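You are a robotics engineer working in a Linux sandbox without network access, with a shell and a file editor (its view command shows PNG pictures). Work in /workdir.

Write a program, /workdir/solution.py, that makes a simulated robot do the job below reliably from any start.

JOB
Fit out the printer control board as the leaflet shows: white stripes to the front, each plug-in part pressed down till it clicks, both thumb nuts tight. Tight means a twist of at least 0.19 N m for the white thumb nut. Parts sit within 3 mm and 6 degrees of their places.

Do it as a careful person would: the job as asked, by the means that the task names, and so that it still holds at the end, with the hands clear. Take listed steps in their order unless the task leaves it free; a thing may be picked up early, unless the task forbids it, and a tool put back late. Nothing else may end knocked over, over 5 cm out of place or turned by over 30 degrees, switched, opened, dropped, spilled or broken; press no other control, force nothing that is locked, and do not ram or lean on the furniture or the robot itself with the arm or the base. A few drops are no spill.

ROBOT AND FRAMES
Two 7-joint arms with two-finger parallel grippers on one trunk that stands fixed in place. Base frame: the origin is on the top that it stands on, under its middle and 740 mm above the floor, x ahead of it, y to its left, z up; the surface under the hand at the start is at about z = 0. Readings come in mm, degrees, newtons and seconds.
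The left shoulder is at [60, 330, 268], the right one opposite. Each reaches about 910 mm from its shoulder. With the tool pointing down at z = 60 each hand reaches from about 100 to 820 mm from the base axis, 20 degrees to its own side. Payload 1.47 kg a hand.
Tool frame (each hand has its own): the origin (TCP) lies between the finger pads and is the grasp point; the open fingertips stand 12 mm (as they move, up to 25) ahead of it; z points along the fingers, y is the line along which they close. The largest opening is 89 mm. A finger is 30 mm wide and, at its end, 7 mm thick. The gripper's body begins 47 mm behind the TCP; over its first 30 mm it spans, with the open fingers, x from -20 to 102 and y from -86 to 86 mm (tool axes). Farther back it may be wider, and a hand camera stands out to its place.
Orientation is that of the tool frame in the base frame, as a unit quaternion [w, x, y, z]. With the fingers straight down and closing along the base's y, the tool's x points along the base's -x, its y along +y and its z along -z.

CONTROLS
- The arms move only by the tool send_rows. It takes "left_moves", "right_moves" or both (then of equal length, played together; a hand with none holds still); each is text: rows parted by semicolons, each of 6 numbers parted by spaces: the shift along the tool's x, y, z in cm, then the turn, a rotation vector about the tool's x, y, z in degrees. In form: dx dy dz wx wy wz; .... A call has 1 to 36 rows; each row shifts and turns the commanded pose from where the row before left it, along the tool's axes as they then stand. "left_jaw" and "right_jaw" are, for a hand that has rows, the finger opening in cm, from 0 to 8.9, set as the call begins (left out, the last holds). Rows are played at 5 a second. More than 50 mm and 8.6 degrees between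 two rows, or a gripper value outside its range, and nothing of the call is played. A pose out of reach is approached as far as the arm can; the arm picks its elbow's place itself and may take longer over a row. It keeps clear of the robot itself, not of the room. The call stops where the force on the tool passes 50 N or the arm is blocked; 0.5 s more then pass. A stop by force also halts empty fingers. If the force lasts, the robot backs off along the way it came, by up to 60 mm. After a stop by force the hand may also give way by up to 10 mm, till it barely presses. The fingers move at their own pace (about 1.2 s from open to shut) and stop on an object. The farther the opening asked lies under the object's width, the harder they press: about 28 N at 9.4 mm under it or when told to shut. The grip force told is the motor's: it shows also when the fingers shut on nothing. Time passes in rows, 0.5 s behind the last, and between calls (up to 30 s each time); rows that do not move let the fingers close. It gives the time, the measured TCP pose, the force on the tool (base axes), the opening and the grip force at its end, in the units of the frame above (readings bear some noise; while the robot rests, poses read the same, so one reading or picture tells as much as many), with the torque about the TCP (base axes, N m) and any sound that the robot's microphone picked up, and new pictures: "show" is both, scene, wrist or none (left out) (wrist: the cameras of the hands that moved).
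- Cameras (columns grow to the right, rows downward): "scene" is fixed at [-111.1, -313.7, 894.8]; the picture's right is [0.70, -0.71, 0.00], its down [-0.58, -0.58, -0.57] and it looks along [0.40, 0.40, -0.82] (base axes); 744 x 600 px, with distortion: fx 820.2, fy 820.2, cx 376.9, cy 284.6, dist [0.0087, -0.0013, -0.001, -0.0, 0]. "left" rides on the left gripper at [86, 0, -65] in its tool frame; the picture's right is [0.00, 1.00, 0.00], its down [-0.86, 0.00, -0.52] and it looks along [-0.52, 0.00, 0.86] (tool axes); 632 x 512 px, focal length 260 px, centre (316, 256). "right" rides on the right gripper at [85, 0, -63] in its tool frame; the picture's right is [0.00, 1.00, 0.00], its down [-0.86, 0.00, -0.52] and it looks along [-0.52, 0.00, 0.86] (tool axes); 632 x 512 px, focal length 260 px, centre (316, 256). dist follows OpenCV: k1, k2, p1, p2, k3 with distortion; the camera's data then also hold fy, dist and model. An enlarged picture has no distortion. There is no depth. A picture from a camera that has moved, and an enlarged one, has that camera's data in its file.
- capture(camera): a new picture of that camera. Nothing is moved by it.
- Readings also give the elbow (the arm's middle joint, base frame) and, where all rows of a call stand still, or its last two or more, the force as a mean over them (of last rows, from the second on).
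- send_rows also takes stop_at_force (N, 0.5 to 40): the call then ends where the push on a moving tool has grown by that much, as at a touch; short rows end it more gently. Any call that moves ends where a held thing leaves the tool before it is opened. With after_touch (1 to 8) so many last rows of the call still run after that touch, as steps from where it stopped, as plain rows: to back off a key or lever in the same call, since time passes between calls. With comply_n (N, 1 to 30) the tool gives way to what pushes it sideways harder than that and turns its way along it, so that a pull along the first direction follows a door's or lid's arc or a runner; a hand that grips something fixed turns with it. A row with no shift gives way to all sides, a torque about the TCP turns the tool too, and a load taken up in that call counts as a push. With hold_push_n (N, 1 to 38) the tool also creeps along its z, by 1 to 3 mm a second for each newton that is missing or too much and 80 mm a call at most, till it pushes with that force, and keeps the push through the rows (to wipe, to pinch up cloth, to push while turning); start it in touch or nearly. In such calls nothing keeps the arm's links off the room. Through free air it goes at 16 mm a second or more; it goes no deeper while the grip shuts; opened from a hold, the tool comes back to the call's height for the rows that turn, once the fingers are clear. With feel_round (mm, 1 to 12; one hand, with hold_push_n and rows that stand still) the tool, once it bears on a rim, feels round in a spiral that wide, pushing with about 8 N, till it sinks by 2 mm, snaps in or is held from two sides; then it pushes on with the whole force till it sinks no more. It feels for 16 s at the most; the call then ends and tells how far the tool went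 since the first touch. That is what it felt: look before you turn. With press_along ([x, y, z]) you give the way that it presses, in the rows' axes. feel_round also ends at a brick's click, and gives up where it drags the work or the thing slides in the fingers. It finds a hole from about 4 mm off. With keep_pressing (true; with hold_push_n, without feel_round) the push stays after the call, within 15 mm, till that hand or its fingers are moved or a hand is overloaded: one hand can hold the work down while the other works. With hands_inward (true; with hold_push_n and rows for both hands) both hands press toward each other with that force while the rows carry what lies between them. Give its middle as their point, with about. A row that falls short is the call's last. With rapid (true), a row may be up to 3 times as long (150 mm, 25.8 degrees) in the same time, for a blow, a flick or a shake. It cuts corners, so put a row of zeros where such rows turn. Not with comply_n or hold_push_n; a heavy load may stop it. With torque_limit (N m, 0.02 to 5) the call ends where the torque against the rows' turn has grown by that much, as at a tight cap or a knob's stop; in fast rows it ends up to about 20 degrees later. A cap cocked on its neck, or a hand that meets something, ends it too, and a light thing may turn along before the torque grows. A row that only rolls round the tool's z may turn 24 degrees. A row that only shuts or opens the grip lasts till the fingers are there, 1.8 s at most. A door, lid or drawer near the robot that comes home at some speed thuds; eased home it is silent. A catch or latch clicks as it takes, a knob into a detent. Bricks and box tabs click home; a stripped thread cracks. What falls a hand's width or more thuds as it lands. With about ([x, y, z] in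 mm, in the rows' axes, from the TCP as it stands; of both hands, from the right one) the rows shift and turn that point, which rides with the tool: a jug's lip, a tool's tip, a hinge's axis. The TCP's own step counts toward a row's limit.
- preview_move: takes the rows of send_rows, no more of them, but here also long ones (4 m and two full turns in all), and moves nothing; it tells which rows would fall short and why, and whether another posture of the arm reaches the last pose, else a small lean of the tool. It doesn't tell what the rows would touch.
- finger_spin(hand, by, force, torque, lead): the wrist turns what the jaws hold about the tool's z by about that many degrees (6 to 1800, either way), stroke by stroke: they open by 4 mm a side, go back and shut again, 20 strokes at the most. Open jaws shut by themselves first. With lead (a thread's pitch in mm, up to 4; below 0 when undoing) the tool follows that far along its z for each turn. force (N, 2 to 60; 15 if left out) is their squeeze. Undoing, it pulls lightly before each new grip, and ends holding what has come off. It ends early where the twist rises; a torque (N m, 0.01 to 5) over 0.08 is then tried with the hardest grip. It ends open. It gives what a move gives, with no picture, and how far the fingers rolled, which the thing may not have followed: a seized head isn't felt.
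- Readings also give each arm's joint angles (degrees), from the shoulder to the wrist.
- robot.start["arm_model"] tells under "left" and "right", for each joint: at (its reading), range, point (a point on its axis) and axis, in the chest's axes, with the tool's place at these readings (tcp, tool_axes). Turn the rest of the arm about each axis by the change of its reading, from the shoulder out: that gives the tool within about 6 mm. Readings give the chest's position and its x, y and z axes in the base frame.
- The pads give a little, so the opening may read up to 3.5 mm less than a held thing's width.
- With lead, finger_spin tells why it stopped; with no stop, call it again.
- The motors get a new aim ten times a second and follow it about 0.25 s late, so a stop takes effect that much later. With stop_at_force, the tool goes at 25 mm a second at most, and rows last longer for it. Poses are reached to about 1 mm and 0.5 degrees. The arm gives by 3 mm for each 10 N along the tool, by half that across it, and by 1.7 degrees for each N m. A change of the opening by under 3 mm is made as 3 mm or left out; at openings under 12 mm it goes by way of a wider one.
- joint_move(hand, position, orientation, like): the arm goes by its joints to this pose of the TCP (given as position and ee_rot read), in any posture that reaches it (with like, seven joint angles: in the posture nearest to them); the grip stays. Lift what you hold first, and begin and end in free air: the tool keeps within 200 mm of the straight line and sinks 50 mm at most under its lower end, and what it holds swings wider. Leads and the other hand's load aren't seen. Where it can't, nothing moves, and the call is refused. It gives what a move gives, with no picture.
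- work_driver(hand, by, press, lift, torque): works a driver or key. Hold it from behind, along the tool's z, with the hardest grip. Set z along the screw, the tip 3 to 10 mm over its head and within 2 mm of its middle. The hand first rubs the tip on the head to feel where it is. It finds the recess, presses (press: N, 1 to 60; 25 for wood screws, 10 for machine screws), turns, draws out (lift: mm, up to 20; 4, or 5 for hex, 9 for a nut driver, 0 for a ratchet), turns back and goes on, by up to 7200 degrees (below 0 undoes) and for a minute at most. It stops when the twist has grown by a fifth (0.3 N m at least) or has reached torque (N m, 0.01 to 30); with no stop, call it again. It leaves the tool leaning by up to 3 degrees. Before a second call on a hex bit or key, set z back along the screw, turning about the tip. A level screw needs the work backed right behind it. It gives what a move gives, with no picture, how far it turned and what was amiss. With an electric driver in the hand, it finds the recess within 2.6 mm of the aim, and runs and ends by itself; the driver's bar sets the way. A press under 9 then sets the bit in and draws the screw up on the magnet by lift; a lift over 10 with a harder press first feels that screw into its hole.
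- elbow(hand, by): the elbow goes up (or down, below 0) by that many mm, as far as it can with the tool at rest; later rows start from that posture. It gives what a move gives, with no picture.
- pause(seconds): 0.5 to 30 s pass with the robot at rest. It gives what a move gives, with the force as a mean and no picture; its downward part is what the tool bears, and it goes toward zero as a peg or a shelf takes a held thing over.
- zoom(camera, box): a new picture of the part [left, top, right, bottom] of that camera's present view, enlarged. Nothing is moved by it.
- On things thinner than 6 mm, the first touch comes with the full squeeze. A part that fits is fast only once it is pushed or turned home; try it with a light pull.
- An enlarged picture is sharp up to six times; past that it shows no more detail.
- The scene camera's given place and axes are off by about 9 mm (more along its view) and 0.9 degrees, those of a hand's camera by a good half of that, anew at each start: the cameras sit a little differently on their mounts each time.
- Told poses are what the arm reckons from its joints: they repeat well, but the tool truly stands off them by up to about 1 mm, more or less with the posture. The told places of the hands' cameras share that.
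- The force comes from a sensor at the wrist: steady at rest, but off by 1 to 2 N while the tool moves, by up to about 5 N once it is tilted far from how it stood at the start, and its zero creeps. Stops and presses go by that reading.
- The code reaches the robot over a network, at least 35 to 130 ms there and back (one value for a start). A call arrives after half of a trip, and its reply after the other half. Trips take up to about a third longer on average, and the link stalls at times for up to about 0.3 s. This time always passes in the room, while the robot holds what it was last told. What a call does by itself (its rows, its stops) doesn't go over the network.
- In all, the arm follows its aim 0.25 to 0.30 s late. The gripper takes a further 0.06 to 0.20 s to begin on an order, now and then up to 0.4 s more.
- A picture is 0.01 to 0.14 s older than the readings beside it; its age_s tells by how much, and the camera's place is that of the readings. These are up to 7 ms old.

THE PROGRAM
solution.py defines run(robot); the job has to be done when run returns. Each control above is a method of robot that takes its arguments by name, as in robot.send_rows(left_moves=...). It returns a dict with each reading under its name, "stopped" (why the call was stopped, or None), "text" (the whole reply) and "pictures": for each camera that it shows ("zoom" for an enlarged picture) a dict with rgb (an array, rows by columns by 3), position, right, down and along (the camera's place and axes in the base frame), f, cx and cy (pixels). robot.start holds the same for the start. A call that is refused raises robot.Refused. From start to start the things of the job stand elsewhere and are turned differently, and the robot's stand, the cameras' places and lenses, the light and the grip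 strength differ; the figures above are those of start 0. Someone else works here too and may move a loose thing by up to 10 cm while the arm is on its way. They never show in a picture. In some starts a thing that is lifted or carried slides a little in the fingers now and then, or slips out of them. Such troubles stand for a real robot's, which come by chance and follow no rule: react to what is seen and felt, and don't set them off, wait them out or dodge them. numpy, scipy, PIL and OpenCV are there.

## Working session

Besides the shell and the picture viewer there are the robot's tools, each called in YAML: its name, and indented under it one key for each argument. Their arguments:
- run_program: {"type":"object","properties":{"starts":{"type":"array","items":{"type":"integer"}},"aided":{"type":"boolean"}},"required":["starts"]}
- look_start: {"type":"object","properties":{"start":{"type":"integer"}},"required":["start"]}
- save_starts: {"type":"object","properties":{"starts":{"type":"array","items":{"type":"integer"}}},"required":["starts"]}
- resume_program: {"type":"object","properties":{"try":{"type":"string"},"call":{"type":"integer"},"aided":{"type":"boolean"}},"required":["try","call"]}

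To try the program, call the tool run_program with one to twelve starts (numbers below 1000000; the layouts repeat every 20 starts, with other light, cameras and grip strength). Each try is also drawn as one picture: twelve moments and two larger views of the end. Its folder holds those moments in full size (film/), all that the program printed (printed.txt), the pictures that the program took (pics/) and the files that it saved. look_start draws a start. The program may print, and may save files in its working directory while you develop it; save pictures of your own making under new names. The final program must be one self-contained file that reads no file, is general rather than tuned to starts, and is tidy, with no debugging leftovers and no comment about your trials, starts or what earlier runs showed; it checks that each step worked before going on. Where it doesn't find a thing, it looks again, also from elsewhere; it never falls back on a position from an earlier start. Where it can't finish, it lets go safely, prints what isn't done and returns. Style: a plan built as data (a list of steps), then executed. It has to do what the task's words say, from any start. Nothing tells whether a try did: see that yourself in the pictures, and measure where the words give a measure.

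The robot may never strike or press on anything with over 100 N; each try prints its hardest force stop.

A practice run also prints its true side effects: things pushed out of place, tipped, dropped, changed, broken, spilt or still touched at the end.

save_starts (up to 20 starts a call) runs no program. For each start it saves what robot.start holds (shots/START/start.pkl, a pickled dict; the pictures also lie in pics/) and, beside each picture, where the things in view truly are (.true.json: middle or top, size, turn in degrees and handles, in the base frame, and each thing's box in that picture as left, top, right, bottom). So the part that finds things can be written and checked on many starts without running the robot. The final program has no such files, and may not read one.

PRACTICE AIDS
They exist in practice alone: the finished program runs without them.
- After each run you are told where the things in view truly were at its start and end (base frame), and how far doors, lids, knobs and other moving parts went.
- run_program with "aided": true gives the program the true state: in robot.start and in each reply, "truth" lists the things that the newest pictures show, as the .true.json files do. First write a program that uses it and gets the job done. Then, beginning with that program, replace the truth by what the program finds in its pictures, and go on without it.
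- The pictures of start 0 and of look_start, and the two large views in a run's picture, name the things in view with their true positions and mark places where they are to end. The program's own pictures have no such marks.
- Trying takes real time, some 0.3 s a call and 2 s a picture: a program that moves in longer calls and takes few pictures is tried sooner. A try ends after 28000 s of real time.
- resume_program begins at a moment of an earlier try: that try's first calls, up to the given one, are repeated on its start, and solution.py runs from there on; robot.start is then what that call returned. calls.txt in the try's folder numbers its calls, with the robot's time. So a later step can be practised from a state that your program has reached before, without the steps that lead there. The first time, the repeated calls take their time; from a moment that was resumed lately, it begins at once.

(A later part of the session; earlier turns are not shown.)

```bash
cd /workdir; python3 dev/build.py dev/x_debug.py; cat dev/build.py; cat dev/x_debug.py; wc -l dev/src/*.py solution.py
```

```text
2309 lines
"""python3 dev/build.py [extra.py]  -> solution.py (src + optional dev tail)"""
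import glob,sys
s=''.join(open(f).read() for f in sorted(glob.glob('/workdir/dev/src/*.py')))
for f in sys.argv[1:]: s+='\n\n'+open(f).read()
open('/workdir/solution.py','w').write(s); compile(s,'solution.py','exec'); print(len(s.splitlines()),'lines')
import pickle as _pk, time as _tm, os as _os, traceback as _tb
np.set_printoptions(precision=2,suppress=True,linewidth=200)
_LOG=open('log.txt','w',buffering=1); _N=[0,0.0,0]; _os.makedirs('dump',exist_ok=True)
np.set_printoptions(legacy="1.25")
def log(*a): print(f'[{_N[0]} {_N[1]:.0f}s]',*a,file=_LOG)
def _plain(o):
    if isinstance(o,View): return ('View',cv2.imencode('.jpg',o.rgb,[cv2.IMWRITE_JPEG_QUALITY,97,cv2.IMWRITE_JPEG_SAMPLING_FACTOR,cv2.IMWRITE_JPEG_SAMPLING_FACTOR_444])[1],o.focal,o.centre,o.tool,o.pose,o.gains)
    if isinstance(o,Kind): return ('Kind',o.name)
    if isinstance(o,Thing): return ('Thing',o.kind.name,o.pose,o.quality,o.fixed)
    if isinstance(o,Shape):
        for k in (*KINDS,BOARD):
            if k.shape is o: return ('ShapeOf',k.name)
        return ('Shape',[tuple(s) for s in o.solids],2)
    if isinstance(o,(list,tuple)): return [_plain(x) for x in o]
    if isinstance(o,dict): return {k:_plain(v) for k,v in o.items()}
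    return o
def dump(tag,*o):
    _N[2]+=1; n=f'{_N[2]:03d}_{tag}'; _pk.dump(_plain(o),open(f'dump/{n}.pkl','wb')); return n[:3]
def _r(x): return float(round(x,2))
def _th(t): return 'None' if t is None else f'{t.kind.name} {t.middle.round(1)} up{t.pose[2,:3]} q{t.quality:.2f}'
_recognise=recognise
def recognise(shots,kinds,point,*a):
    t=_recognise(shots,kinds,point,*a); log('  rec',dump('rec',shots[0][0],t,shots[0][1],kinds,point,[a[0](point)],shots[1:],a[1:]),len(shots),point[:2].round(),'->',_th(t)); return t
_init=Trouble.__init__
def _tinit(self,*a): _init(self,*a); log('TROUBLE',*a)
Trouble.__init__=_tinit
def _unplain(o):
    KN={k.name:k for k in (*KINDS,BOARD)}
    if isinstance(o,tuple) and o[0]=='Thing': return Thing(KN[o[1]],o[2],o[3],fixed=o[4])
    if isinstance(o,list): return [_unplain(x) for x in o]
    return o
def _save(rig,name):
    _pk.dump((np.packbits(rig.room.unseen),_plain(rig.room.things),[a.mount for a in rig.arms],[a.gains for a in rig.arms],[_plain(a.load) for a in rig.arms],[a.aim for a in rig.arms],[a.joints for a in rig.arms]),open(name,'wb'))
def mark(fitter,i):
    _save(fitter.rig,f'state{i}.pkl'); log('=====',i,PLAN[i].kind.name if i<len(PLAN) else 'END','cpu',round(_tm.process_time()),'real',round(_tm.time()-_T0))
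_T0=_tm.time()
def _restore(robot,name):
    now=robot.start; d=name.split('/')[0]; robot.start=_pk.load(open(f'/workdir/runs/{d}/start.pkl','rb')); _pk.dump(robot.start,open('start.pkl','wb')); fitter=Fitter(robot); rig=fitter.rig
    u,things,m,g,l,aims,*_=_pk.load(open('/workdir/runs/'+name,'rb'))
    rig.room.unseen=(np.unpackbits(u).reshape(-1,220,48)>0)[-125:].copy(); rig.room.things[:]=_unplain(things); fitter.lookout.board=rig.room.things[0]
    for i,a in enumerate(rig.arms): a.read(now); a.mount=m[i]; a.gains=g[i]; a.load=_unplain(l[i]); a.aim=aims[i]
    return fitter
class _Counted:
    def __init__(s,robot,n=0): s.r=robot; _N[0]=n; s.last=s.start=robot.start; s.Refused=robot.Refused
    def __getattr__(s,k):
        def f(**a):
            _N[0]+=1
            try: r=getattr(s.r,k)(**a)
            except s.Refused as e:
                _N[0]-=1; h=a.get('hand'); o={'left':'right','right':'left'}.get(h); R=lambda v:np.round(v).astype(int)
                log('REFUSED',k,str(e)[:60],*((h,R(s.last[h+'_joint angles']),R(a['like']),R(s.last[h+'_position']),R(a['position']),'other',R(s.last[o+'_joint angles'])) if k=='joint_move' else ())); raise
            if 'left_position' in r: s.last=r
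            _N[1]=r.get('clock',_N[1])
            if k not in ('zoom','capture'):
                extra=[l for l in r['text'].split('\n') if l and not l.startswith(('left_','right_','chest','clock','left joints allow','right joints allow'))]
                if extra or r['stopped']: log('    reply',k,r['stopped'],'|',' / '.join(extra)[:400])
            return r
        return f
_run=run
def run(robot):
    _pk.dump(robot.start,open('start.pkl','wb'))
    try: _run(_Counted(robot))
    except Exception: log('CRASH',_tb.format_exc()[-900:]); print('CRASH')
def _resume(robot,TRY,STEP,CALL,only=None,lost=None):
    try:
        robot=_Counted(robot,CALL); fitter=_restore(robot,f'{TRY}/state{STEP}.pkl')
        if lost:
            for a in fitter.rig.arms: a.aim=a.pose
            k=PLAN[STEP].kind; fitter.room.things.remove(fitter.lookout.loose(k)[0]); fitter.room.last_seen[k]=fitter.rig.arms[lost=='right'].pose[:3,3]*(1,1,0)
        for i in only or range(STEP,len(PLAN)):
            step=PLAN[i]; mark(fitter,i); fitter.persist(step.action,fitter,step.kind,sum(l[:2]==step[:2] for l in PLAN[i:]),step.place,attempts=12)
        mark(fitter,i+1); fitter.withdraw(); print('ok')
    except Exception: log('CRASH',_tb.format_exc()[-700:]); print('stopped')
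   110 dev/src/00_head.py
    96 dev/src/10_solids.py
   181 dev/src/20_vision.py
   162 dev/src/30_catalogue.py
   190 dev/src/40_room.py
   209 dev/src/45_recognise.py
   343 dev/src/50_arms.py
   303 dev/src/60_lookout.py
    93 dev/src/70_grips.py
   293 dev/src/75_hands.py
   216 dev/src/80_fitting.py
    38 dev/src/90_plan.py
  2309 solution.py
  4543 total
```

run_program:
  starts: [41,42,43,44,45,46]

```text
start 41: the program ran to its end; ended at 1497 s after 803 calls; force stops 0; side effects: none; picture: runs/051_start41/film.png
truly, at the start (base frame, mm): orange fan bridge middle [469.0, -13.0, 8.0], turned -88.0 degrees; green motor driver middle [243.0, 157.0, 7.0], turned 103.0 degrees; green motor driver middle [374.0, 198.0, 9.0], turned 0.0 degrees; green motor driver middle [228.0, 24.0, 7.0], turned 84.0 degrees; purple motor driver middle [202.0, 110.0, 7.0], turned 134.0 degrees; purple motor driver middle [470.0, 191.0, 7.0], turned 54.0 degrees; blue radio module middle [242.0, 265.0, 7.0], turned 31.0 degrees; red fuse middle [367.0, -50.0, 4.0], turned 6.0 degrees; blue fuse middle [459.0, -234.0, 3.0], turned -98.0 degrees; wide terminal block middle [380.0, -256.0, 6.0], turned 167.0 degrees; narrow terminal block middle [410.0, -209.0, 6.0], turned 59.0 degrees; white thumb nut middle [401.0, -97.0, 8.0], turned -85.0 degrees; white thumb nut middle [353.0, -138.0, 8.0], turned -77.0 degrees; clogged drive shaft middle [305.0, -330.0, 39.0], turned -90.0 degrees; white plug holder middle [290.0, -120.0, 5.0], turned -90.0 degrees; orange shaft holder middle [305.0, -330.0, 8.0], turned -90.0 degrees
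truly, at the end (base frame, mm): orange fan bridge middle [375.0, 80.0, 54.0], turned -90.0 degrees; blue radio module middle [328.0, 20.0, 22.0], turned -90.0 degrees; red fuse middle [328.0, 143.0, 24.0], turned 90.0 degrees; blue fuse middle [328.0, 114.0, 24.0], turned 90.0 degrees; wide terminal block middle [328.0, 83.0, 25.0], turned -90.0 degrees; narrow terminal block middle [328.0, 56.0, 25.0], turned -90.0 degrees; white thumb nut middle [375.0, -10.0, 58.0], turned -99.0 degrees; white thumb nut middle [375.0, 170.0, 58.0], turned -71.0 degrees; teal filament spool middle [365.0, 435.0, 84.0], turned 0.0 degrees; black thumb nut middle [290.0, -438.0, 64.0], turned -90.0 degrees; small white gear middle [331.0, -500.0, 67.0], turned 0.0 degrees; big white gear middle [290.0, -500.0, 69.0], turned -90.0 degrees; green bearing cover middle [290.0, -500.0, 51.0], turned -90.0 degrees; new drive shaft middle [290.0, -500.0, 50.0], turned -90.0 degrees; idler bearing middle [268.0, -500.0, 35.0], turned -90.0 degrees; clogged drive shaft middle [305.0, -330.0, 39.0], turned -90.0 degrees
The board is fitted out.

start 42: the program ran to its end; ended at 1666 s after 899 calls; force stops 0; side effects: none; picture: runs/051_start42/film.png
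truly, at the start (base frame, mm): orange fan bridge middle [425.0, -70.0, 8.0], turned -90.0 degrees; green motor driver middle [462.0, 207.0, 7.0], turned 148.0 degrees; green motor driver middle [164.0, 40.0, 7.0], turned 7.0 degrees; green motor driver middle [373.0, -41.0, 7.0], turned 85.0 degrees; purple motor driver middle [262.0, 148.0, 7.0], turned 103.0 degrees; purple motor driver middle [260.0, 53.0, 7.0], turned 116.0 degrees; blue radio module middle [388.0, 119.0, 7.0], turned -52.0 degrees; red fuse middle [179.0, -300.0, 3.0], turned -83.0 degrees; blue fuse middle [377.0, -141.0, 3.0], turned 58.0 degrees; wide terminal block middle [159.0, -115.0, 6.0], turned -164.0 degrees; narrow terminal block middle [223.0, -154.0, 6.0], turned 27.0 degrees; white thumb nut middle [413.0, -209.0, 8.0], turned 45.0 degrees; white thumb nut middle [359.0, -362.0, 8.0], turned 81.0 degrees; teal filament spool middle [315.0, 285.0, 84.0], turned 0.0 degrees; white plug holder middle [240.0, -270.0, 5.0], turned -90.0 degrees; leaflet middle [584.0, -70.0, 133.0], turned -90.0 degrees
truly, at the end (base frame, mm): orange fan bridge middle [325.0, -71.0, 54.0], turned -90.0 degrees; green motor driver middle [325.0, -70.0, 27.0], turned -90.0 degrees; purple motor driver middle [325.0, -98.0, 27.0], turned -90.0 degrees; purple motor driver middle [325.0, -126.0, 27.0], turned -90.0 degrees; blue radio module middle [278.0, -130.0, 22.0], turned -90.0 degrees; red fuse middle [278.0, -7.0, 24.0], turned 90.0 degrees; blue fuse middle [278.0, -36.0, 24.0], turned 90.0 degrees; wide terminal block middle [278.0, -67.0, 25.0], turned -90.0 degrees; narrow terminal block middle [278.0, -94.0, 25.0], turned -90.0 degrees; white thumb nut middle [325.0, -160.0, 58.0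], turned 21.0 degrees; white thumb nut middle [325.0, 20.0, 58.0], turned 110.0 degrees; teal filament spool middle [315.0, 285.0, 84.0], turned 0.0 degrees; black thumb nut middle [240.0, -588.0, 64.0], turned -90.0 degrees; clogged drive shaft middle [255.0, -480.0, 39.0], turned -90.0 degrees; small white gear middle [281.0, -650.0, 67.0], turned 0.0 degrees; big white gear middle [240.0, -650.0, 69.0], turned -90.0 degrees
The board is fitted out.

start 43: the program ran to its end; ended at 1670 s after 859 calls; force stops 0; side effects: none; picture: runs/051_start43/film.png
truly, at the start (base frame, mm): orange fan bridge middle [476.0, 60.0, 8.0], turned -79.0 degrees; green motor driver middle [252.0, 32.0, 7.0], turned -168.0 degrees; green motor driver middle [498.0, 280.0, 7.0], turned 67.0 degrees; green motor driver middle [249.0, 246.0, 7.0], turned 155.0 degrees; purple motor driver middle [389.0, 167.0, 7.0], turned 15.0 degrees; purple motor driver middle [459.0, -148.0, 7.0], turned 95.0 degrees; blue radio module middle [122.0, 41.0, 7.0], turned 9.0 degrees; red fuse middle [271.0, 107.0, 3.0], turned 94.0 degrees; blue fuse middle [500.0, -97.0, 3.0], turned 104.0 degrees; wide terminal block middle [176.0, 16.0, 6.0], turned -78.0 degrees; narrow terminal block middle [519.0, -318.0, 6.0], turned -140.0 degrees; white thumb nut middle [387.0, -180.0, 8.0], turned -54.0 degrees; white thumb nut middle [381.0, -289.0, 8.0], turned -84.0 degrees; teal filament spool middle [365.0, 335.0, 84.0], turned 0.0 degrees; grey spool chock middle [365.0, 335.0, 11.0], turned -90.0 degrees; leaflet middle [630.0, -6.0, 133.0], turned -89.0 degrees
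truly, at the end (base frame, mm): orange fan bridge middle [375.0, -20.0, 54.0], turned -90.0 degrees; green motor driver middle [375.0, 36.0, 27.0], turned -89.0 degrees; green motor driver middle [375.0, 8.0, 27.0], turned -90.0 degrees; blue radio module middle [328.0, -80.0, 22.0], turned -90.0 degrees; red fuse middle [328.0, 44.0, 24.0], turned 90.0 degrees; blue fuse middle [328.0, 15.0, 24.0], turned 90.0 degrees; wide terminal block middle [328.0, -17.0, 25.0], turned -90.0 degrees; narrow terminal block middle [328.0, -44.0, 25.0], turned -90.0 degrees; white thumb nut middle [375.0, -110.0, 58.0], turned -68.0 degrees; white thumb nut middle [375.0, 70.0, 58.0], turned -69.0 degrees; teal filament spool middle [365.0, 335.0, 84.0], turned 0.0 degrees; black thumb nut middle [290.0, -538.0, 64.0], turned -90.0 degrees; small white gear middle [331.0, -600.0, 67.0], turned 0.0 degrees; big white gear middle [290.0, -600.0, 69.0], turned -90.0 degrees; clogged drive shaft middle [305.0, -430.0, 39.0], turned -90.0 degrees; green bearing cover middle [290.0, -600.0, 51.0], turned -90.0 degrees
The board is fitted out.

start 44: the program ran to its end; ended at 1722 s after 897 calls; force stops 0; side effects: none; picture: runs/051_start44/film.png
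truly, at the start (base frame, mm): orange fan bridge middle [427.0, -14.0, 8.0], turned -89.0 degrees; green motor driver middle [215.0, 229.0, 7.0], turned 81.0 degrees; green motor driver middle [151.0, 320.0, 7.0], turned 166.0 degrees; purple motor driver middle [235.0, 142.0, 8.0], turned 48.0 degrees; purple motor driver middle [273.0, 332.0, 7.0], turned 3.0 degrees; blue radio module middle [417.0, 263.0, 7.0], turned 129.0 degrees; red fuse middle [140.0, -88.0, 3.0], turned -29.0 degrees; blue fuse middle [177.0, -159.0, 3.0], turned 103.0 degrees; wide terminal block middle [125.0, 83.0, 6.0], turned 162.0 degrees; narrow terminal block middle [212.0, -10.0, 6.0], turned 60.0 degrees; white thumb nut middle [330.0, -103.0, 8.0], turned 11.0 degrees; white thumb nut middle [426.0, -174.0, 8.0], turned -86.0 degrees; leaflet middle [584.0, 80.0, 133.0], turned -90.0 degrees; teal filament spool middle [315.0, 435.0, 84.0], turned 0.0 degrees; ball bearing middle [358.0, 535.0, 15.0], turned -90.0 degrees; leaflet middle [583.0, 680.0, 133.0], turned -90.0 degrees
truly, at the end (base frame, mm): orange fan bridge middle [324.0, 80.0, 54.0], turned -90.0 degrees; green motor driver middle [325.0, 108.0, 27.0], turned -90.0 degrees; green motor driver middle [325.0, 80.0, 27.0], turned -91.0 degrees; purple motor driver middle [325.0, 52.0, 27.0], turned -90.0 degrees; purple motor driver middle [325.0, 24.0, 27.0], turned -90.0 degrees; blue radio module middle [278.0, 20.0, 22.0], turned -90.0 degrees; red fuse middle [278.0, 143.0, 24.0], turned 90.0 degrees; blue fuse middle [278.0, 115.0, 24.0], turned -90.0 degrees; wide terminal block middle [278.0, 83.0, 25.0], turned -90.0 degrees; narrow terminal block middle [278.0, 56.0, 25.0], turned -90.0 degrees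; white thumb nut middle [325.0, 170.0, 58.0], turned -42.0 degrees; white thumb nut middle [325.0, -10.0, 58.0], turned -67.0 degrees; teal filament spool middle [315.0, 435.0, 84.0], turned 0.0 degrees; small white gear middle [281.0, -500.0, 67.0], turned 0.0 degrees; black thumb nut middle [240.0, -438.0, 64.0], turned -90.0 degrees; big white gear middle [240.0, -500.0, 69.0], turned -90.0 degrees
The board is fitted out.

start 45: the program ran to its end; ended at 1742 s after 922 calls; force stops 0; side effects: none; picture: runs/051_start45/film.png
truly, at the start (base frame, mm): orange fan bridge middle [475.0, -3.0, 8.0], turned -87.0 degrees; green motor driver middle [329.0, 262.0, 7.0], turned -124.0 degrees; green motor driver middle [238.0, 156.0, 7.0], turned 44.0 degrees; green motor driver middle [287.0, 21.0, 8.0], turned -37.0 degrees; purple motor driver middle [212.0, -10.0, 7.0], turned 69.0 degrees; purple motor driver middle [325.0, 158.0, 7.0], turned 68.0 degrees; blue radio module middle [428.0, 146.0, 7.0], turned 137.0 degrees; red fuse middle [355.0, -261.0, 3.0], turned -128.0 degrees; blue fuse middle [445.0, -261.0, 3.0], turned -68.0 degrees; wide terminal block middle [191.0, 39.0, 6.0], turned 153.0 degrees; narrow terminal block middle [419.0, -42.0, 6.0], turned -94.0 degrees; white thumb nut middle [269.0, -74.0, 8.0], turned -104.0 degrees; white thumb nut middle [395.0, -180.0, 8.0], turned 72.0 degrees; leaflet middle [622.0, -13.0, 133.0], turned -88.0 degrees; teal filament spool middle [365.0, 335.0, 84.0], turned 0.0 degrees; white plug holder middle [290.0, -220.0, 5.0], turned -90.0 degrees
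truly, at the end (base frame, mm): orange fan bridge middle [375.0, -20.0, 54.0], turned -90.0 degrees; green motor driver middle [375.0, -20.0, 27.0], turned -90.0 degrees; green motor driver middle [375.0, 36.0, 27.0], turned -90.0 degrees; green motor driver middle [375.0, 8.0, 27.0], turned -90.0 degrees; purple motor driver middle [375.0, -76.0, 27.0], turned -90.0 degrees; purple motor driver middle [375.0, -48.0, 27.0], turned -90.0 degrees; blue radio module middle [328.0, -80.0, 23.0], turned -90.0 degrees; red fuse middle [328.0, 43.0, 24.0], turned 90.0 degrees; blue fuse middle [328.0, 14.0, 24.0], turned 90.0 degrees; wide terminal block middle [328.0, -17.0, 25.0], turned -90.0 degrees; narrow terminal block middle [328.0, -44.0, 25.0], turned -90.0 degrees; white thumb nut middle [375.0, -110.0, 58.0], turned -128.0 degrees; white thumb nut middle [375.0, 70.0, 58.0], turned 81.0 degrees; teal filament spool middle [365.0, 335.0, 84.0], turned 0.0 degrees; black thumb nut middle [290.0, -538.0, 64.0], turned -90.0 degrees; small white gear middle [331.0, -600.0, 67.0], turned 0.0 degrees
The board is fitted out.

start 46: the program ran to its end; ended at 1684 s after 860 calls; force stops 0; side effects: none; picture: runs/051_start46/film.png
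truly, at the start (base frame, mm): orange fan bridge middle [439.0, 4.0, 8.0], turned -88.0 degrees; green motor driver middle [217.0, 0.0, 7.0], turned -58.0 degrees; green motor driver middle [226.0, -125.0, 7.0], turned -125.0 degrees; purple motor driver middle [291.0, 114.0, 7.0], turned -136.0 degrees; purple motor driver middle [227.0, 91.0, 7.0], turned 58.0 degrees; blue radio module middle [402.0, 213.0, 7.0], turned 18.0 degrees; red fuse middle [362.0, -237.0, 3.0], turned 40.0 degrees; blue fuse middle [339.0, 103.0, 4.0], turned -100.0 degrees; wide terminal block middle [283.0, -12.0, 6.0], turned -134.0 degrees; narrow terminal block middle [428.0, -209.0, 6.0], turned 87.0 degrees; white thumb nut middle [376.0, -136.0, 8.0], turned -100.0 degrees; white thumb nut middle [438.0, -156.0, 8.0], turned 150.0 degrees; leaflet middle [634.0, -20.0, 133.0], turned -90.0 degrees; teal filament spool middle [365.0, 335.0, 84.0], turned 0.0 degrees; white plug holder middle [290.0, -220.0, 5.0], turned -90.0 degrees; grey spool chock middle [365.0, 335.0, 11.0], turned -90.0 degrees
truly, at the end (base frame, mm): orange fan bridge middle [375.0, -20.0, 54.0], turned -90.0 degrees; blue radio module middle [328.0, -80.0, 23.0], turned -91.0 degrees; red fuse middle [328.0, 43.0, 24.0], turned 90.0 degrees; blue fuse middle [328.0, 14.0, 24.0], turned 90.0 degrees; wide terminal block middle [328.0, -17.0, 25.0], turned -90.0 degrees; narrow terminal block middle [328.0, -44.0, 25.0], turned -90.0 degrees; white thumb nut middle [375.0, 70.0, 58.0], turned -70.0 degrees; white thumb nut middle [375.0, -110.0, 58.0], turned 143.0 degrees; teal filament spool middle [365.0, 335.0, 84.0], turned 0.0 degrees; black thumb nut middle [290.0, -538.0, 64.0], turned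 -90.0 degrees; small white gear middle [331.0, -600.0, 67.0], turned 0.0 degrees; big white gear middle [290.0, -600.0, 69.0], turned -90.0 degrees; clogged drive shaft middle [305.0, -430.0, 39.0], turned -90.0 degrees; green bearing cover middle [290.0, -600.0, 51.0], turned -90.0 degrees; ball bearing middle [324.0, 435.0, 15.0], turned -90.0 degrees; ball bearing middle [366.0, 435.0, 15.0], turned -90.0 degrees
The board is fitted out.
```

```bash
cd /workdir; cat dev/src/00_head.py dev/src/10_solids.py dev/src/20_vision.py
```

```text
"""Fits out the printer control board in the order of its leaflet.

Lengths are in mm, angles in degrees, and poses are 4 x 4 matrices. The board and its parts have x to the
right, y to the back and z up, with a part's origin at the middle of its lowest face.
"""
import functools
import itertools
import re
from collections import namedtuple
from dataclasses import dataclass, field

import cv2
import numpy as np
from scipy import ndimage
from scipy.sparse.csgraph import dijkstra
from scipy.spatial import ConvexHull, cKDTree
from scipy.spatial.transform import Rotation

HANDS = ("left", "right")
X, Y, Z = np.eye(3)


class Trouble(Exception):
    """A step did not work."""


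# ---------------------------------------------------------------- poses

def unit(v):
    v = np.asarray(v, float)
    return v / np.maximum(np.linalg.norm(v, axis=-1, keepdims=True), 1e-12)


def frame(axes=np.eye(3), origin=(0, 0, 0)):
    pose = np.eye(4)
    pose[:3, :3], pose[:3, 3] = axes, origin
    return pose


def square_frame(axes, origin):
    """A frame from its three axes, given with rounding errors."""
    return frame(Rotation.from_matrix(np.transpose(axes)).as_matrix(), origin)


def shift(*by):
    return frame(origin=np.ravel(by))


def twist(v):
    """A shift v[:3] and a rotation vector v[3:]."""
    return frame(cv2.Rodrigues(np.radians(np.asarray(v[3:], float)))[0], v[:3])


def turn(axis, angle):
    return twist(np.r_[0, 0, 0, unit(axis) * angle])


def inverse(pose):
    return frame(pose[:3, :3].T, -pose[:3, :3].T @ pose[:3, 3])


def carry(pose, points):
    return np.asarray(points, float) @ pose[:3, :3].T + pose[:3, 3]


def about(point, move):
    """The same move, with its turn about a point."""
    return shift(point) @ move @ shift(-np.asarray(point, float))


def difference(a, b):
    """The twist that leads from a to b, in a's axes."""
    step = inverse(a) @ b
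    return np.r_[step[:3, 3], Rotation.from_matrix(step[:3, :3]).as_rotvec(degrees=True)]


def apart(a, b):
    step = difference(a, b)
    return np.linalg.norm(step[:3]), np.linalg.norm(step[3:])


def between(a, b, count):
    """Evenly spaced poses on the straight way from a to b, with b as the last."""
    step = difference(a, b)
    return [a @ twist(step * (i + 1) / count) for i in range(count)]


def heading(v):
    return np.degrees(np.arctan2(v[1], v[0]))


def angle_between(a, b):
    return np.degrees(np.arccos(np.clip(unit(a) @ unit(b), -1, 1)))


def aligning(a, b):
    """The shortest turn that takes direction a to direction b."""
    axis = np.cross(a, b)
    if np.linalg.norm(axis) < 1e-9:
        axis = np.cross(a, Y if abs(unit(a)[1]) < 0.9 else X)
    return turn(axis, angle_between(a, b))


def tool_frame(along, camera_side, origin=(0, 0, 0)):
    along, side = unit(along), unit(camera_side)
    return frame(np.c_[side, np.cross(along, side), along], origin)


DOWN = tool_frame(-Z, -X)


# ---------------------------------------------------------------- shapes

# "pale" stands for steel and for the sides of white things, which may show darker or brighter than the table.
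PAINTS = {
    "green": (50, 145, 65), "purple": (100, 40, 135), "red": (205, 38, 32), "blue": (42, 95, 185),
    "navy": (28, 58, 125), "orange": (215, 105, 30), "gold": (160, 125, 55), "brass": (160, 125, 55),
    "pcb": (145, 35, 40), "black": (34, 34, 34), "slate": (70, 72, 76), "white": (215, 208, 192),
    "pale": (140, 138, 134), "table": (120, 120, 120), "shade": (12, 12, 12),
}
PAINT = {name: index for index, name in enumerate(PAINTS)}

Solid = namedtuple("Solid", "corners paint bevel traced")


def prism(outline, z0, z1, paint, bevel=0.0, traced=True):
    """A convex prism on an anticlockwise outline. The edges of a traced solid are sought in pictures."""
    outline = np.asarray(outline, float)
    rings = [np.c_[outline, np.full(len(outline), z)] for z in (z0, z1)]
    return Solid(np.concatenate(rings), PAINT[paint], bevel, traced)


def box(x, y, width, depth, z0, z1, paint, bevel=0.0, traced=True):
    outline = np.array([(-1, -1), (1, -1), (1, 1), (-1, 1)]) * (width / 2, depth / 2) + (x, y)
    return prism(outline, z0, z1, paint, bevel, traced)


def disc(x, y, diameter, z0, z1, paint, bevel=0.0, traced=True, sides=20):
    angles = np.arange(sides) * 2 * np.pi / sides
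    return prism(np.c_[np.cos(angles), np.sin(angles)] * diameter / 2 + (x, y), z0, z1, paint, bevel, traced)


def wedge(x, y, front, back, depth, z0, z1, paint, bevel=0.0, traced=True):
    outline = np.array([(-front, -depth), (front, -depth), (back, depth), (-back, depth)]) / 2 + (x, y)
    return prism(outline, z0, z1, paint, bevel, traced)


def rounded(width, depth, radius, steps=4):
    angles = np.linspace(0, np.pi / 2, steps)
    arc = np.c_[np.cos(angles), np.sin(angles)] * radius + (width / 2 - radius, depth / 2 - radius)
    half = np.r_[arc, arc[::-1] * (-1, 1)]
    return np.r_[half, -half]


def moved(pose, solid, **changes):
    return solid._replace(corners=carry(pose, solid.corners), **changes)


class Shape:
    """A union of convex solids, with their planes and edges."""

    def __init__(self, solids):
        self.solids = list(solids)
        self.corners = np.concatenate([s.corners for s in self.solids])
        self.low, self.high = self.corners.min(0), self.corners.max(0)
        self.middle = (self.low + self.high) / 2
        self.radius = np.linalg.norm(self.corners - self.middle, axis=1).max()
        self.paints = np.array([s.paint for s in self.solids])
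        planes, edges, self.first_planes = [], [], []
        for index, solid in enumerate(self.solids):
            foot, top = np.split(solid.corners, 2)
            count, up = len(foot), unit(top[0] - foot[0])
            sides = unit(np.cross(np.roll(foot, -1, 0) - foot, up))
            ups = np.tile(up, (count, 1))
            self.first_planes.append(sum(map(len, planes)))
            planes.append(np.c_[np.r_[sides, [up, -up]], np.r_[(sides * foot).sum(1), up @ top[0], -up @ foot[0]]])
            for group in ((foot, np.roll(foot, -1, 0), sides, -ups), (top, np.roll(top, -1, 0), sides, ups),
                          (foot, top, sides, np.roll(sides, 1, 0))):
                edges.append(np.c_[np.hstack(group), np.tile((index, solid.bevel, solid.traced), (count, 1))])
        self.planes, edges = np.concatenate(planes), np.concatenate(edges)
        edges = edges[edges[:, 14] > 0]
        self.start, self.end, self.face, self.other_face = np.split(edges[:, :12], 4, axis=1)
        self.owner, self.bevel = edges[:, 12].astype(int), edges[:, 13]

    def cast(self, eye, rays, grow=0.0):
        """The depth at which each ray enters the shape (inf: never), and the solid it enters."""
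        slope = (self.planes[:, :3] @ rays.T).astype(np.float32)
        slope[np.abs(slope) < 1e-9] = 1e-9
        depth = (self.planes[:, 3] + grow - self.planes[:, :3] @ eye).astype(np.float32)[:, None] / slope
        entry = np.maximum.reduceat(np.where(slope < 0, depth, -np.inf), self.first_planes)
        leave = np.minimum.reduceat(np.where(slope > 0, depth, np.inf), self.first_planes)
        entry[(entry >= leave) | (entry <= 0)] = np.inf
        return entry.min(0), entry.argmin(0)

    def distance(self, points):
        """A lower bound on the distance of each point from the shape; below zero inside."""
        batches = np.array_split(points, len(points) // 2000 + 1)
        return np.concatenate([np.maximum.reduceat(self.planes[:, :3] @ batch.T - self.planes[:, 3:], self.first_planes).min(0)
                               for batch in batches])

    def edge_points(self, edges, shares, outward):
        """Points on edges, set on the bevel where its surface faces outward."""
        a, b = self.face[edges], self.other_face[edges]
        sharp = self.start[edges] + shares[:, None] * (self.end - self.start)[edges]
        return sharp + self.bevel[edges, None] * (outward - (a + b) / (1 + (a * b).sum(1))[:, None])


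# ---------------------------------------------------------------- fitting shapes to pictures

def tone(rgb):
    """Log colour with brightness played down, so that steps in it hardly depend on the light."""
    logs = np.log(np.asarray(rgb, np.float32) + 10)
    return logs - 0.7 * logs.mean(-1, keepdims=True)


def hue(tones):
    return tones - tones.mean(-1, keepdims=True)


TONES = tone(list(PAINTS.values()))
GREYISH = np.array([name in ("pale", "white", "table", "slate") for name in PAINTS])
STRONG_HUE = np.array([name in ("green", "purple", "red", "blue", "navy", "orange") for name in PAINTS])


class View:
    """A picture from a hand's camera, balanced by gains so that the table is grey."""

    def __init__(self, picture, tool, mount, gains=1.0):
        self.picture, self.rgb, self.gains = picture, picture["rgb"], np.float32(gains)
        self.size = np.array(self.rgb.shape[1::-1])
        self.focal, self.centre = picture["f"], np.array([picture["cx"], picture["cy"]]) - 0.5
        self.tool, self.pose = tool, tool @ mount

    @functools.lru_cache(10)
    def blurred(self, sigma):
        return cv2.GaussianBlur(self.rgb.astype(np.float32) * self.gains, (0, 0), sigma)

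    def pixels(self, in_camera):
        return in_camera[..., :2] / np.maximum(in_camera[..., 2:], 1e-3) * self.focal + self.centre

    def rays(self, pixels):
        return np.c_[(pixels - self.centre) / self.focal, np.ones(len(pixels))]

    def project(self, points):
        return self.pixels(carry(inverse(self.pose), points))

    def shows(self, pixels, margin=0):
        return ((pixels >= margin) & (pixels < self.size - margin)).all(-1)

    def on_level(self, pixels, z):
        """Where the rays through these pixels meet the level z."""
        rays = self.rays(np.atleast_2d(pixels)) @ self.pose[:3, :3].T
        return self.pose[:3, 3] + rays * ((z - self.pose[2, 3]) / np.minimum(rays[:, 2], -1e-3))[:, None]


Outline = namedtuple("Outline", "edges shares outward points pixels normals inner outer scale")


def cast_pixels(view, shape, placing, pixels, grow=0.0):
    back = inverse(placing)
    return shape.cast(back[:3, 3], view.rays(pixels) @ back[:3, :3].T, grow)


def outline_of(view, shape, placing, others=(), fine=True):
    """Samples of the visible borders between paints; of pins, few or none. Placings lead from a shape's frame to the camera's."""
    eye = inverse(placing)[:3, 3]
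    to_eye = eye - shape.start
    facing = (shape.face * to_eye).sum(1) > 0
    edges = np.flatnonzero(facing != ((shape.other_face * to_eye).sum(1) > 0))
    ends = [view.pixels(carry(placing, p[edges])) for p in (shape.start, shape.end)]
    density = np.where(shape.paints[shape.owner[edges]] == PAINT["gold"], 0.05 * fine, 0.11 + 0.055 * fine)
    counts = np.clip(np.linalg.norm(ends[1] - ends[0], axis=1) * density + 0.5, 0, 120).astype(int)
    along = unit(np.repeat(ends[1] - ends[0], counts, 0))
    shares = (np.arange(counts.sum()) - np.repeat(np.cumsum(counts) - counts, counts) + 0.5) / np.repeat(counts, counts)
    edges = np.repeat(edges, counts)
    run = (shape.end - shape.start)[edges]
    sharp = shape.start[edges] + shares[:, None] * run
    outward = unit(np.cross(run, sharp - eye))
    outward *= np.sign((outward * (shape.face + shape.other_face)[edges]).sum(1))[:, None]
    in_camera = carry(placing, sharp)
    pixels = view.pixels(in_camera)
    normals = along[:, ::-1] * (1, -1)
    normals *= np.sign((normals * (view.pixels(carry(placing, sharp + outward)) - pixels)).sum(1))[:, None]
    keep = np.flatnonzero(view.shows(pixels, 5) & (in_camera[:, 2] > 20))
    if len(keep):
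        sides = np.concatenate([pixels[keep] + normals[keep] * by for by in (-1.5, 1.5)])
        depth, solid = cast_pixels(view, shape, placing, sides)
        paint = np.where(np.isfinite(depth), shape.paints[solid], PAINT["table"])
        depth, hidden = np.split(depth, 2), np.zeros(len(keep), bool)
        inner, outer = np.split(paint, 2)
        for other, other_placing in others:
            far, met = cast_pixels(view, other, other_placing, pixels[keep], 0.5)
            hidden |= far < in_camera[keep, 2] - 1.5
            outer = np.where(far < depth[1], other.paints[met], outer)
            depth[1] = np.minimum(depth[1], far)
        visible = (inner == shape.paints[shape.owner[edges[keep]]]) & (inner != outer) & ~hidden
        visible &= np.isfinite(depth[0]) & (np.minimum(*depth) > in_camera[keep, 2] - 2.5)
        keep, inner, outer = keep[visible], inner[visible], outer[visible]
    else:
        inner = outer = keep
    points = shape.edge_points(edges[keep], shares[keep], outward[keep])
    return Outline(edges[keep], shares[keep], outward[keep], points, view.pixels(carry(placing, points)),
                   normals[keep], inner, outer, in_camera[keep, 2] / view.focal)


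def seek_edges(view, outline, reach):
    """For each sample, the pixel within reach (mm) where its paints meet, and how clear that is (0 to 1)."""
    reach = max(reach / np.median(outline.scale), 2.5)
    stride = max(1.0, reach / 14)
    steps = np.arange(-int(reach / stride) - 4, int(reach / stride) + 5) * stride
    line = outline.pixels[:, None] + steps[:, None] * outline.normals[:, None]
    sideways = outline.normals[:, None, ::-1] * (1.2, -1.2) * stride
    image = view.blurred(round(stride) * 0.5)
    profile = sum(cv2.remap(image, (line + k * sideways).astype(np.float32), None, cv2.INTER_LINEAR,
                            borderMode=cv2.BORDER_REPLICATE) for k in (-1, 0, 1)) / 3
    tones = tone((profile[:, 1:] + profile[:, :-1]) / 2)
    inside, outside = tones[:, 2:-5], tones[:, 5:-2]
    expected = TONES[outline.inner] - TONES[outline.outer]
    size = np.linalg.norm(expected, axis=1)[:, None] + 1e-6
    score = ((inside - outside) * expected[:, None]).sum(2) / size / np.clip(size, 0.3, 0.8)
    pale = (outline.inner == PAINT["pale"]) | (outline.outer == PAINT["pale"])
    either_way = pale & GREYISH[outline.inner] & GREYISH[outline.outer] | (outline.inner == PAINT["gold"])
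    score = np.where(either_way[:, None], np.linalg.norm(inside - outside, axis=2) / 0.3, score)
    own = hue(TONES[outline.inner])
    own = own / np.maximum((own * own).sum(1, keepdims=True), 1e-6)
    within, beyond = ((hue(side) * own[:, None]).sum(2) for side in (inside, outside))
    beyond -= np.maximum((hue(TONES[outline.outer]) * own).sum(1), 0)[:, None]
    fitting = np.clip(within * 4 - 0.4, 0, 1) * np.clip(1.6 - beyond * 3, 0.1, 1)
    score = np.minimum(score, 1) * np.where(STRONG_HUE[outline.inner, None], fitting, 1)
    peak = np.zeros(score.shape, bool)
    peak[:, 1:-1] = (score[:, 1:-1] >= score[:, :-2]) & (score[:, 1:-1] > score[:, 2:])
    score = np.sqrt(np.clip(score, 0, 1)) * peak
    best = np.argmax(score * (1 - 0.35 * (steps[4:-4] / reach) ** 2), axis=1)
    rows = np.arange(len(best))
    clear = score[rows, best]
    window = profile[rows[:, None], best[:, None] + np.arange(1, 8)]
    span = window[:, 0] - window[:, -1]
    share = ((window - window[:, -1:]) * span[:, None]).sum(2) / np.maximum((span * span).sum(1), 1)[:, None]
    offset = steps[best + 4] + stride * (np.clip(share[:, 1:-1], 0, 1).sum(1) - 2.5)
    return outline.pixels + offset[:, None] * outline.normals, np.where(clear > 0.35, clear, 0)


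Sight = namedtuple("Sight", "view shape placing others", defaults=((),))


class Fit(namedtuple("Fit", "values found sought")):
    """The fitted values and, for each sight, how many samples of its outline were sought and found in place."""

    def support(self, sights=slice(None)):
        return self.found[sights].sum() / max(self.sought[sights].sum(), 15)


def fit_edges(sights, sigmas, reaches):
    """Finds the values for which each sight's placing(values) lays its shape on the edges in its picture.

    The values are held to zero by their sigmas. Each reach is how far (mm) edges are sought in one round.
    """
    sigmas, values = np.asarray(sigmas, float), np.zeros(len(sigmas))
    for reach in reaches:
        matches, owners = [], []
        for index, sight in enumerate(sights):
            outline = outline_of(sight.view, sight.shape, sight.placing(values), sight.others, reach < 1)
            if len(outline.points) > 5:
                matches.append((sight, outline, *seek_edges(sight.view, outline, reach)))
                owners += [index] * len(outline.points)
        if not matches:
            return Fit(values, *np.zeros((2, len(sights))))

        def errors(trial):
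            return np.concatenate([((s.view.pixels(carry(s.placing(trial), o.points)) - found) * o.normals).sum(1)
                                   * o.scale for s, o, found, _ in matches])

        clear = np.concatenate([m[3] for m in matches])
        grain = np.concatenate([m[1].scale for m in matches])
        trust = np.concatenate([np.full(len(m[3]), min(1, 60 / len(m[3]))) for m in matches])
        error = errors(values)
        slopes = np.array([errors(values + step) - error for step in np.eye(len(values)) * 0.01]).T / 0.01
        step = np.zeros(len(values))
        for cutoff in (1.2, 1.0, 0.8, 0.6, 0.5, 0.5):
            limit = np.maximum(cutoff * reach, 1.2 * grain)
            weight = np.clip(1 - ((error + slopes @ step) / limit) ** 2, 0, 1) ** 2
            weight *= clear * trust / (0.06 + 0.3 * grain + 0.1 * reach) ** 2
            normal = slopes.T @ (slopes * weight[:, None]) + np.diag(sigmas ** -2)
            step = -np.linalg.solve(normal, slopes.T @ (weight * error) + values / sigmas ** 2)
        values = values + step
    in_place = (np.abs(error + slopes @ step) < 0.12 + grain) & (clear > 0)
    return Fit(values, np.bincount(owners, in_place, len(sights)), np.bincount(owners, minlength=len(sights)))
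```

```bash
cd /workdir; cat dev/tr.sh; dev/tr.sh 051 150 | grep -v "slid?\|felt" | head -60
```

```text
#!/bin/bash
# tr.sh NNN : troubles etc. for all starts of a run
for d in runs/$1*; do echo "## $d $(grep ===== $d/log.txt | tail -1)"; awk '/=====/{s=$4} /TROUBLE|REFUSED|CRASH|slid|put down|felt|POSTURE_|thud|crack|force on the tool passed|blocked/{print "s" s, $0}' $d/log.txt | sed 's/np.float64//g; s/  */ /g; s/\[ /[/g; s/ \]/]/g; s/reply send_rows None | //' | cut -c1-${2:-150}; done
## runs/051_start41 [802 1494s] ===== 15 END cpu 273 real 1298
s2 [211 302s] put down left [162.24 -132.76 12.33]
s5 [364 504s] slide left [366.15 -50.12 4.13] [-9.32 -34.77 0.] [0. 0. -1.] [0.71 0.71 0.] True
s5 [377 537s] TROUBLE the red fuse did not slide
s5 [420 613s] put down right [188.3 106.7 2.9]
s6 [482 711s] slide right [457.52 -234.23 2.6] [-30. 0. 0.] [0. 0. -1.] [-0.71 -0.71 0.] True
s10 [672 1002s] slide left [469.66 -14.04 7.4] [-31.18 -18. 0.] [0. 0. -1.] [-0.71 -0.71 0.] True
## runs/051_start42 [898 1663s] ===== 15 END cpu 337 real 1501
s0 [133 176s] TROUBLE the green driver slipped out of the fingers
s0 [181 250s] TROUBLE the green driver has slid in the fingers
s1 [226 349s] put down right [202.76 117.24 9.81]
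s3 [364 542s] TROUBLE the purple driver has slid in the fingers
s5 [450 664s] slide left [179.61 -301.34 2.6] [-0.22 108. 0.] [-0.35 -0.35 -0.87] [0.61 0.61 -0.5] True
s6 [532 798s] slide right [376.2 -142. 2.6] [0.16 -78. 0.] [-0.26 -0. -0.97] [0. -1. 0.] True
s8 [662 1038s] put down left [258.35 124.99 6.25]
s9 [733 1140s] TROUBLE the radio module slipped out of the fingers
## runs/051_start43 [858 1668s] ===== 15 END cpu 308 real 1486
s1 [180 267s] put down left [184.02 -100. 9.81]
s6 [436 664s] TROUBLE the blue fuse does not lie where and as it did
s8 [577 892s] put down right [220. 113.35 6.54]
s9 [655 1033s] put down right [220. 125. 0.3]
s10 [712 1141s] slide right [476.84 58.83 7.4] [-47.85 83.22 0.] [0.26 -0. -0.97] [-0. -1. -0.] True
s11 [782 1253s] TROUBLE the thumb nut has slid in the fingers
## runs/051_start44 [895 1717s] ===== 15 END cpu 378 real 1558
s1 [185 257s] put down right [327.76 -217.24 9.81]
s1 [213 314s] put down left [350.41 280.41 4.94]
s2 [272 395s] TROUBLE the green driver does not lie where and as it did
s3 [348 549s] put down right [309.02 -225. 9.81]
s3 [377 600s] put down right [262.24 267.24 9.81]
s7 [603 963s] put down right [170. 88.35 6.54]
s10 [764 1230s] slide left [426.7 -14.43 7.4] [-24.13 -41.5 0.] [0. 0. -1.] [-0.71 -0.7 0.] True
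## runs/051_start45 [921 1739s] ===== 15 END cpu 411 real 1626
s0 [123 155s] TROUBLE the fingers did not get a proper hold of the green driver
s0 [129 162s] TROUBLE the green driver does not lie where and as it did
s1 [206 282s] put down right [230.98 125. 9.81]
s1 [226 321s] TROUBLE the green driver does not lie where and as it did
s1 [251 377s] slide left [286.35 21.86 7.28] [-17.16 63.73 0.] [-0.26 -0. -0.97] [-0.97 -0. 0.26] False
s1 [294 466s] slide right [289.13 62.22 7.28] [-0.04 36. 0.] [0. -0.26 -0.97] [-0. 0.97 -0.26] False
s8 [666 1039s] put down right [195.01 88.35 6.25]
s10 [780 1214s] slide left [474.27 -3.33 7.4] [-20.77 -12.02 0.] [0. 0. -1.] [-0.71 -0.71 0.] True
## runs/051_start46 [859 1681s] ===== 15 END cpu 339 real 1463
s0 [129 175s] put down right [237.24 207.76 9.81]
s2 [235 325s] TROUBLE the fingers did not get a proper hold of the green driver
s2 [241 333s] TROUBLE the green driver does not lie where and as it did
s6 [453 652s] slide right [341.42 103.67 4.43] [-98.52 -26.43 0.] [0.35 -0.35 -0.87] [-0.61 0.61 -0.5] True
s7 [539 844s] put down left [203.24 -108.24 6.54]
s10 [683 1046s] slide right [438.38 4.2 7.4] [-0.04 126. 0.] [0. 0. -1.] [0.71 0.71 0.] True
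s10 [709 1103s] slide right [440.78 23.44 7.4] [-0.03 108. 0.] [0. 0. -1.] [0.71 -0.71 0.] True
s10 [724 1139s] TROUBLE the fan bridge did not slide
```

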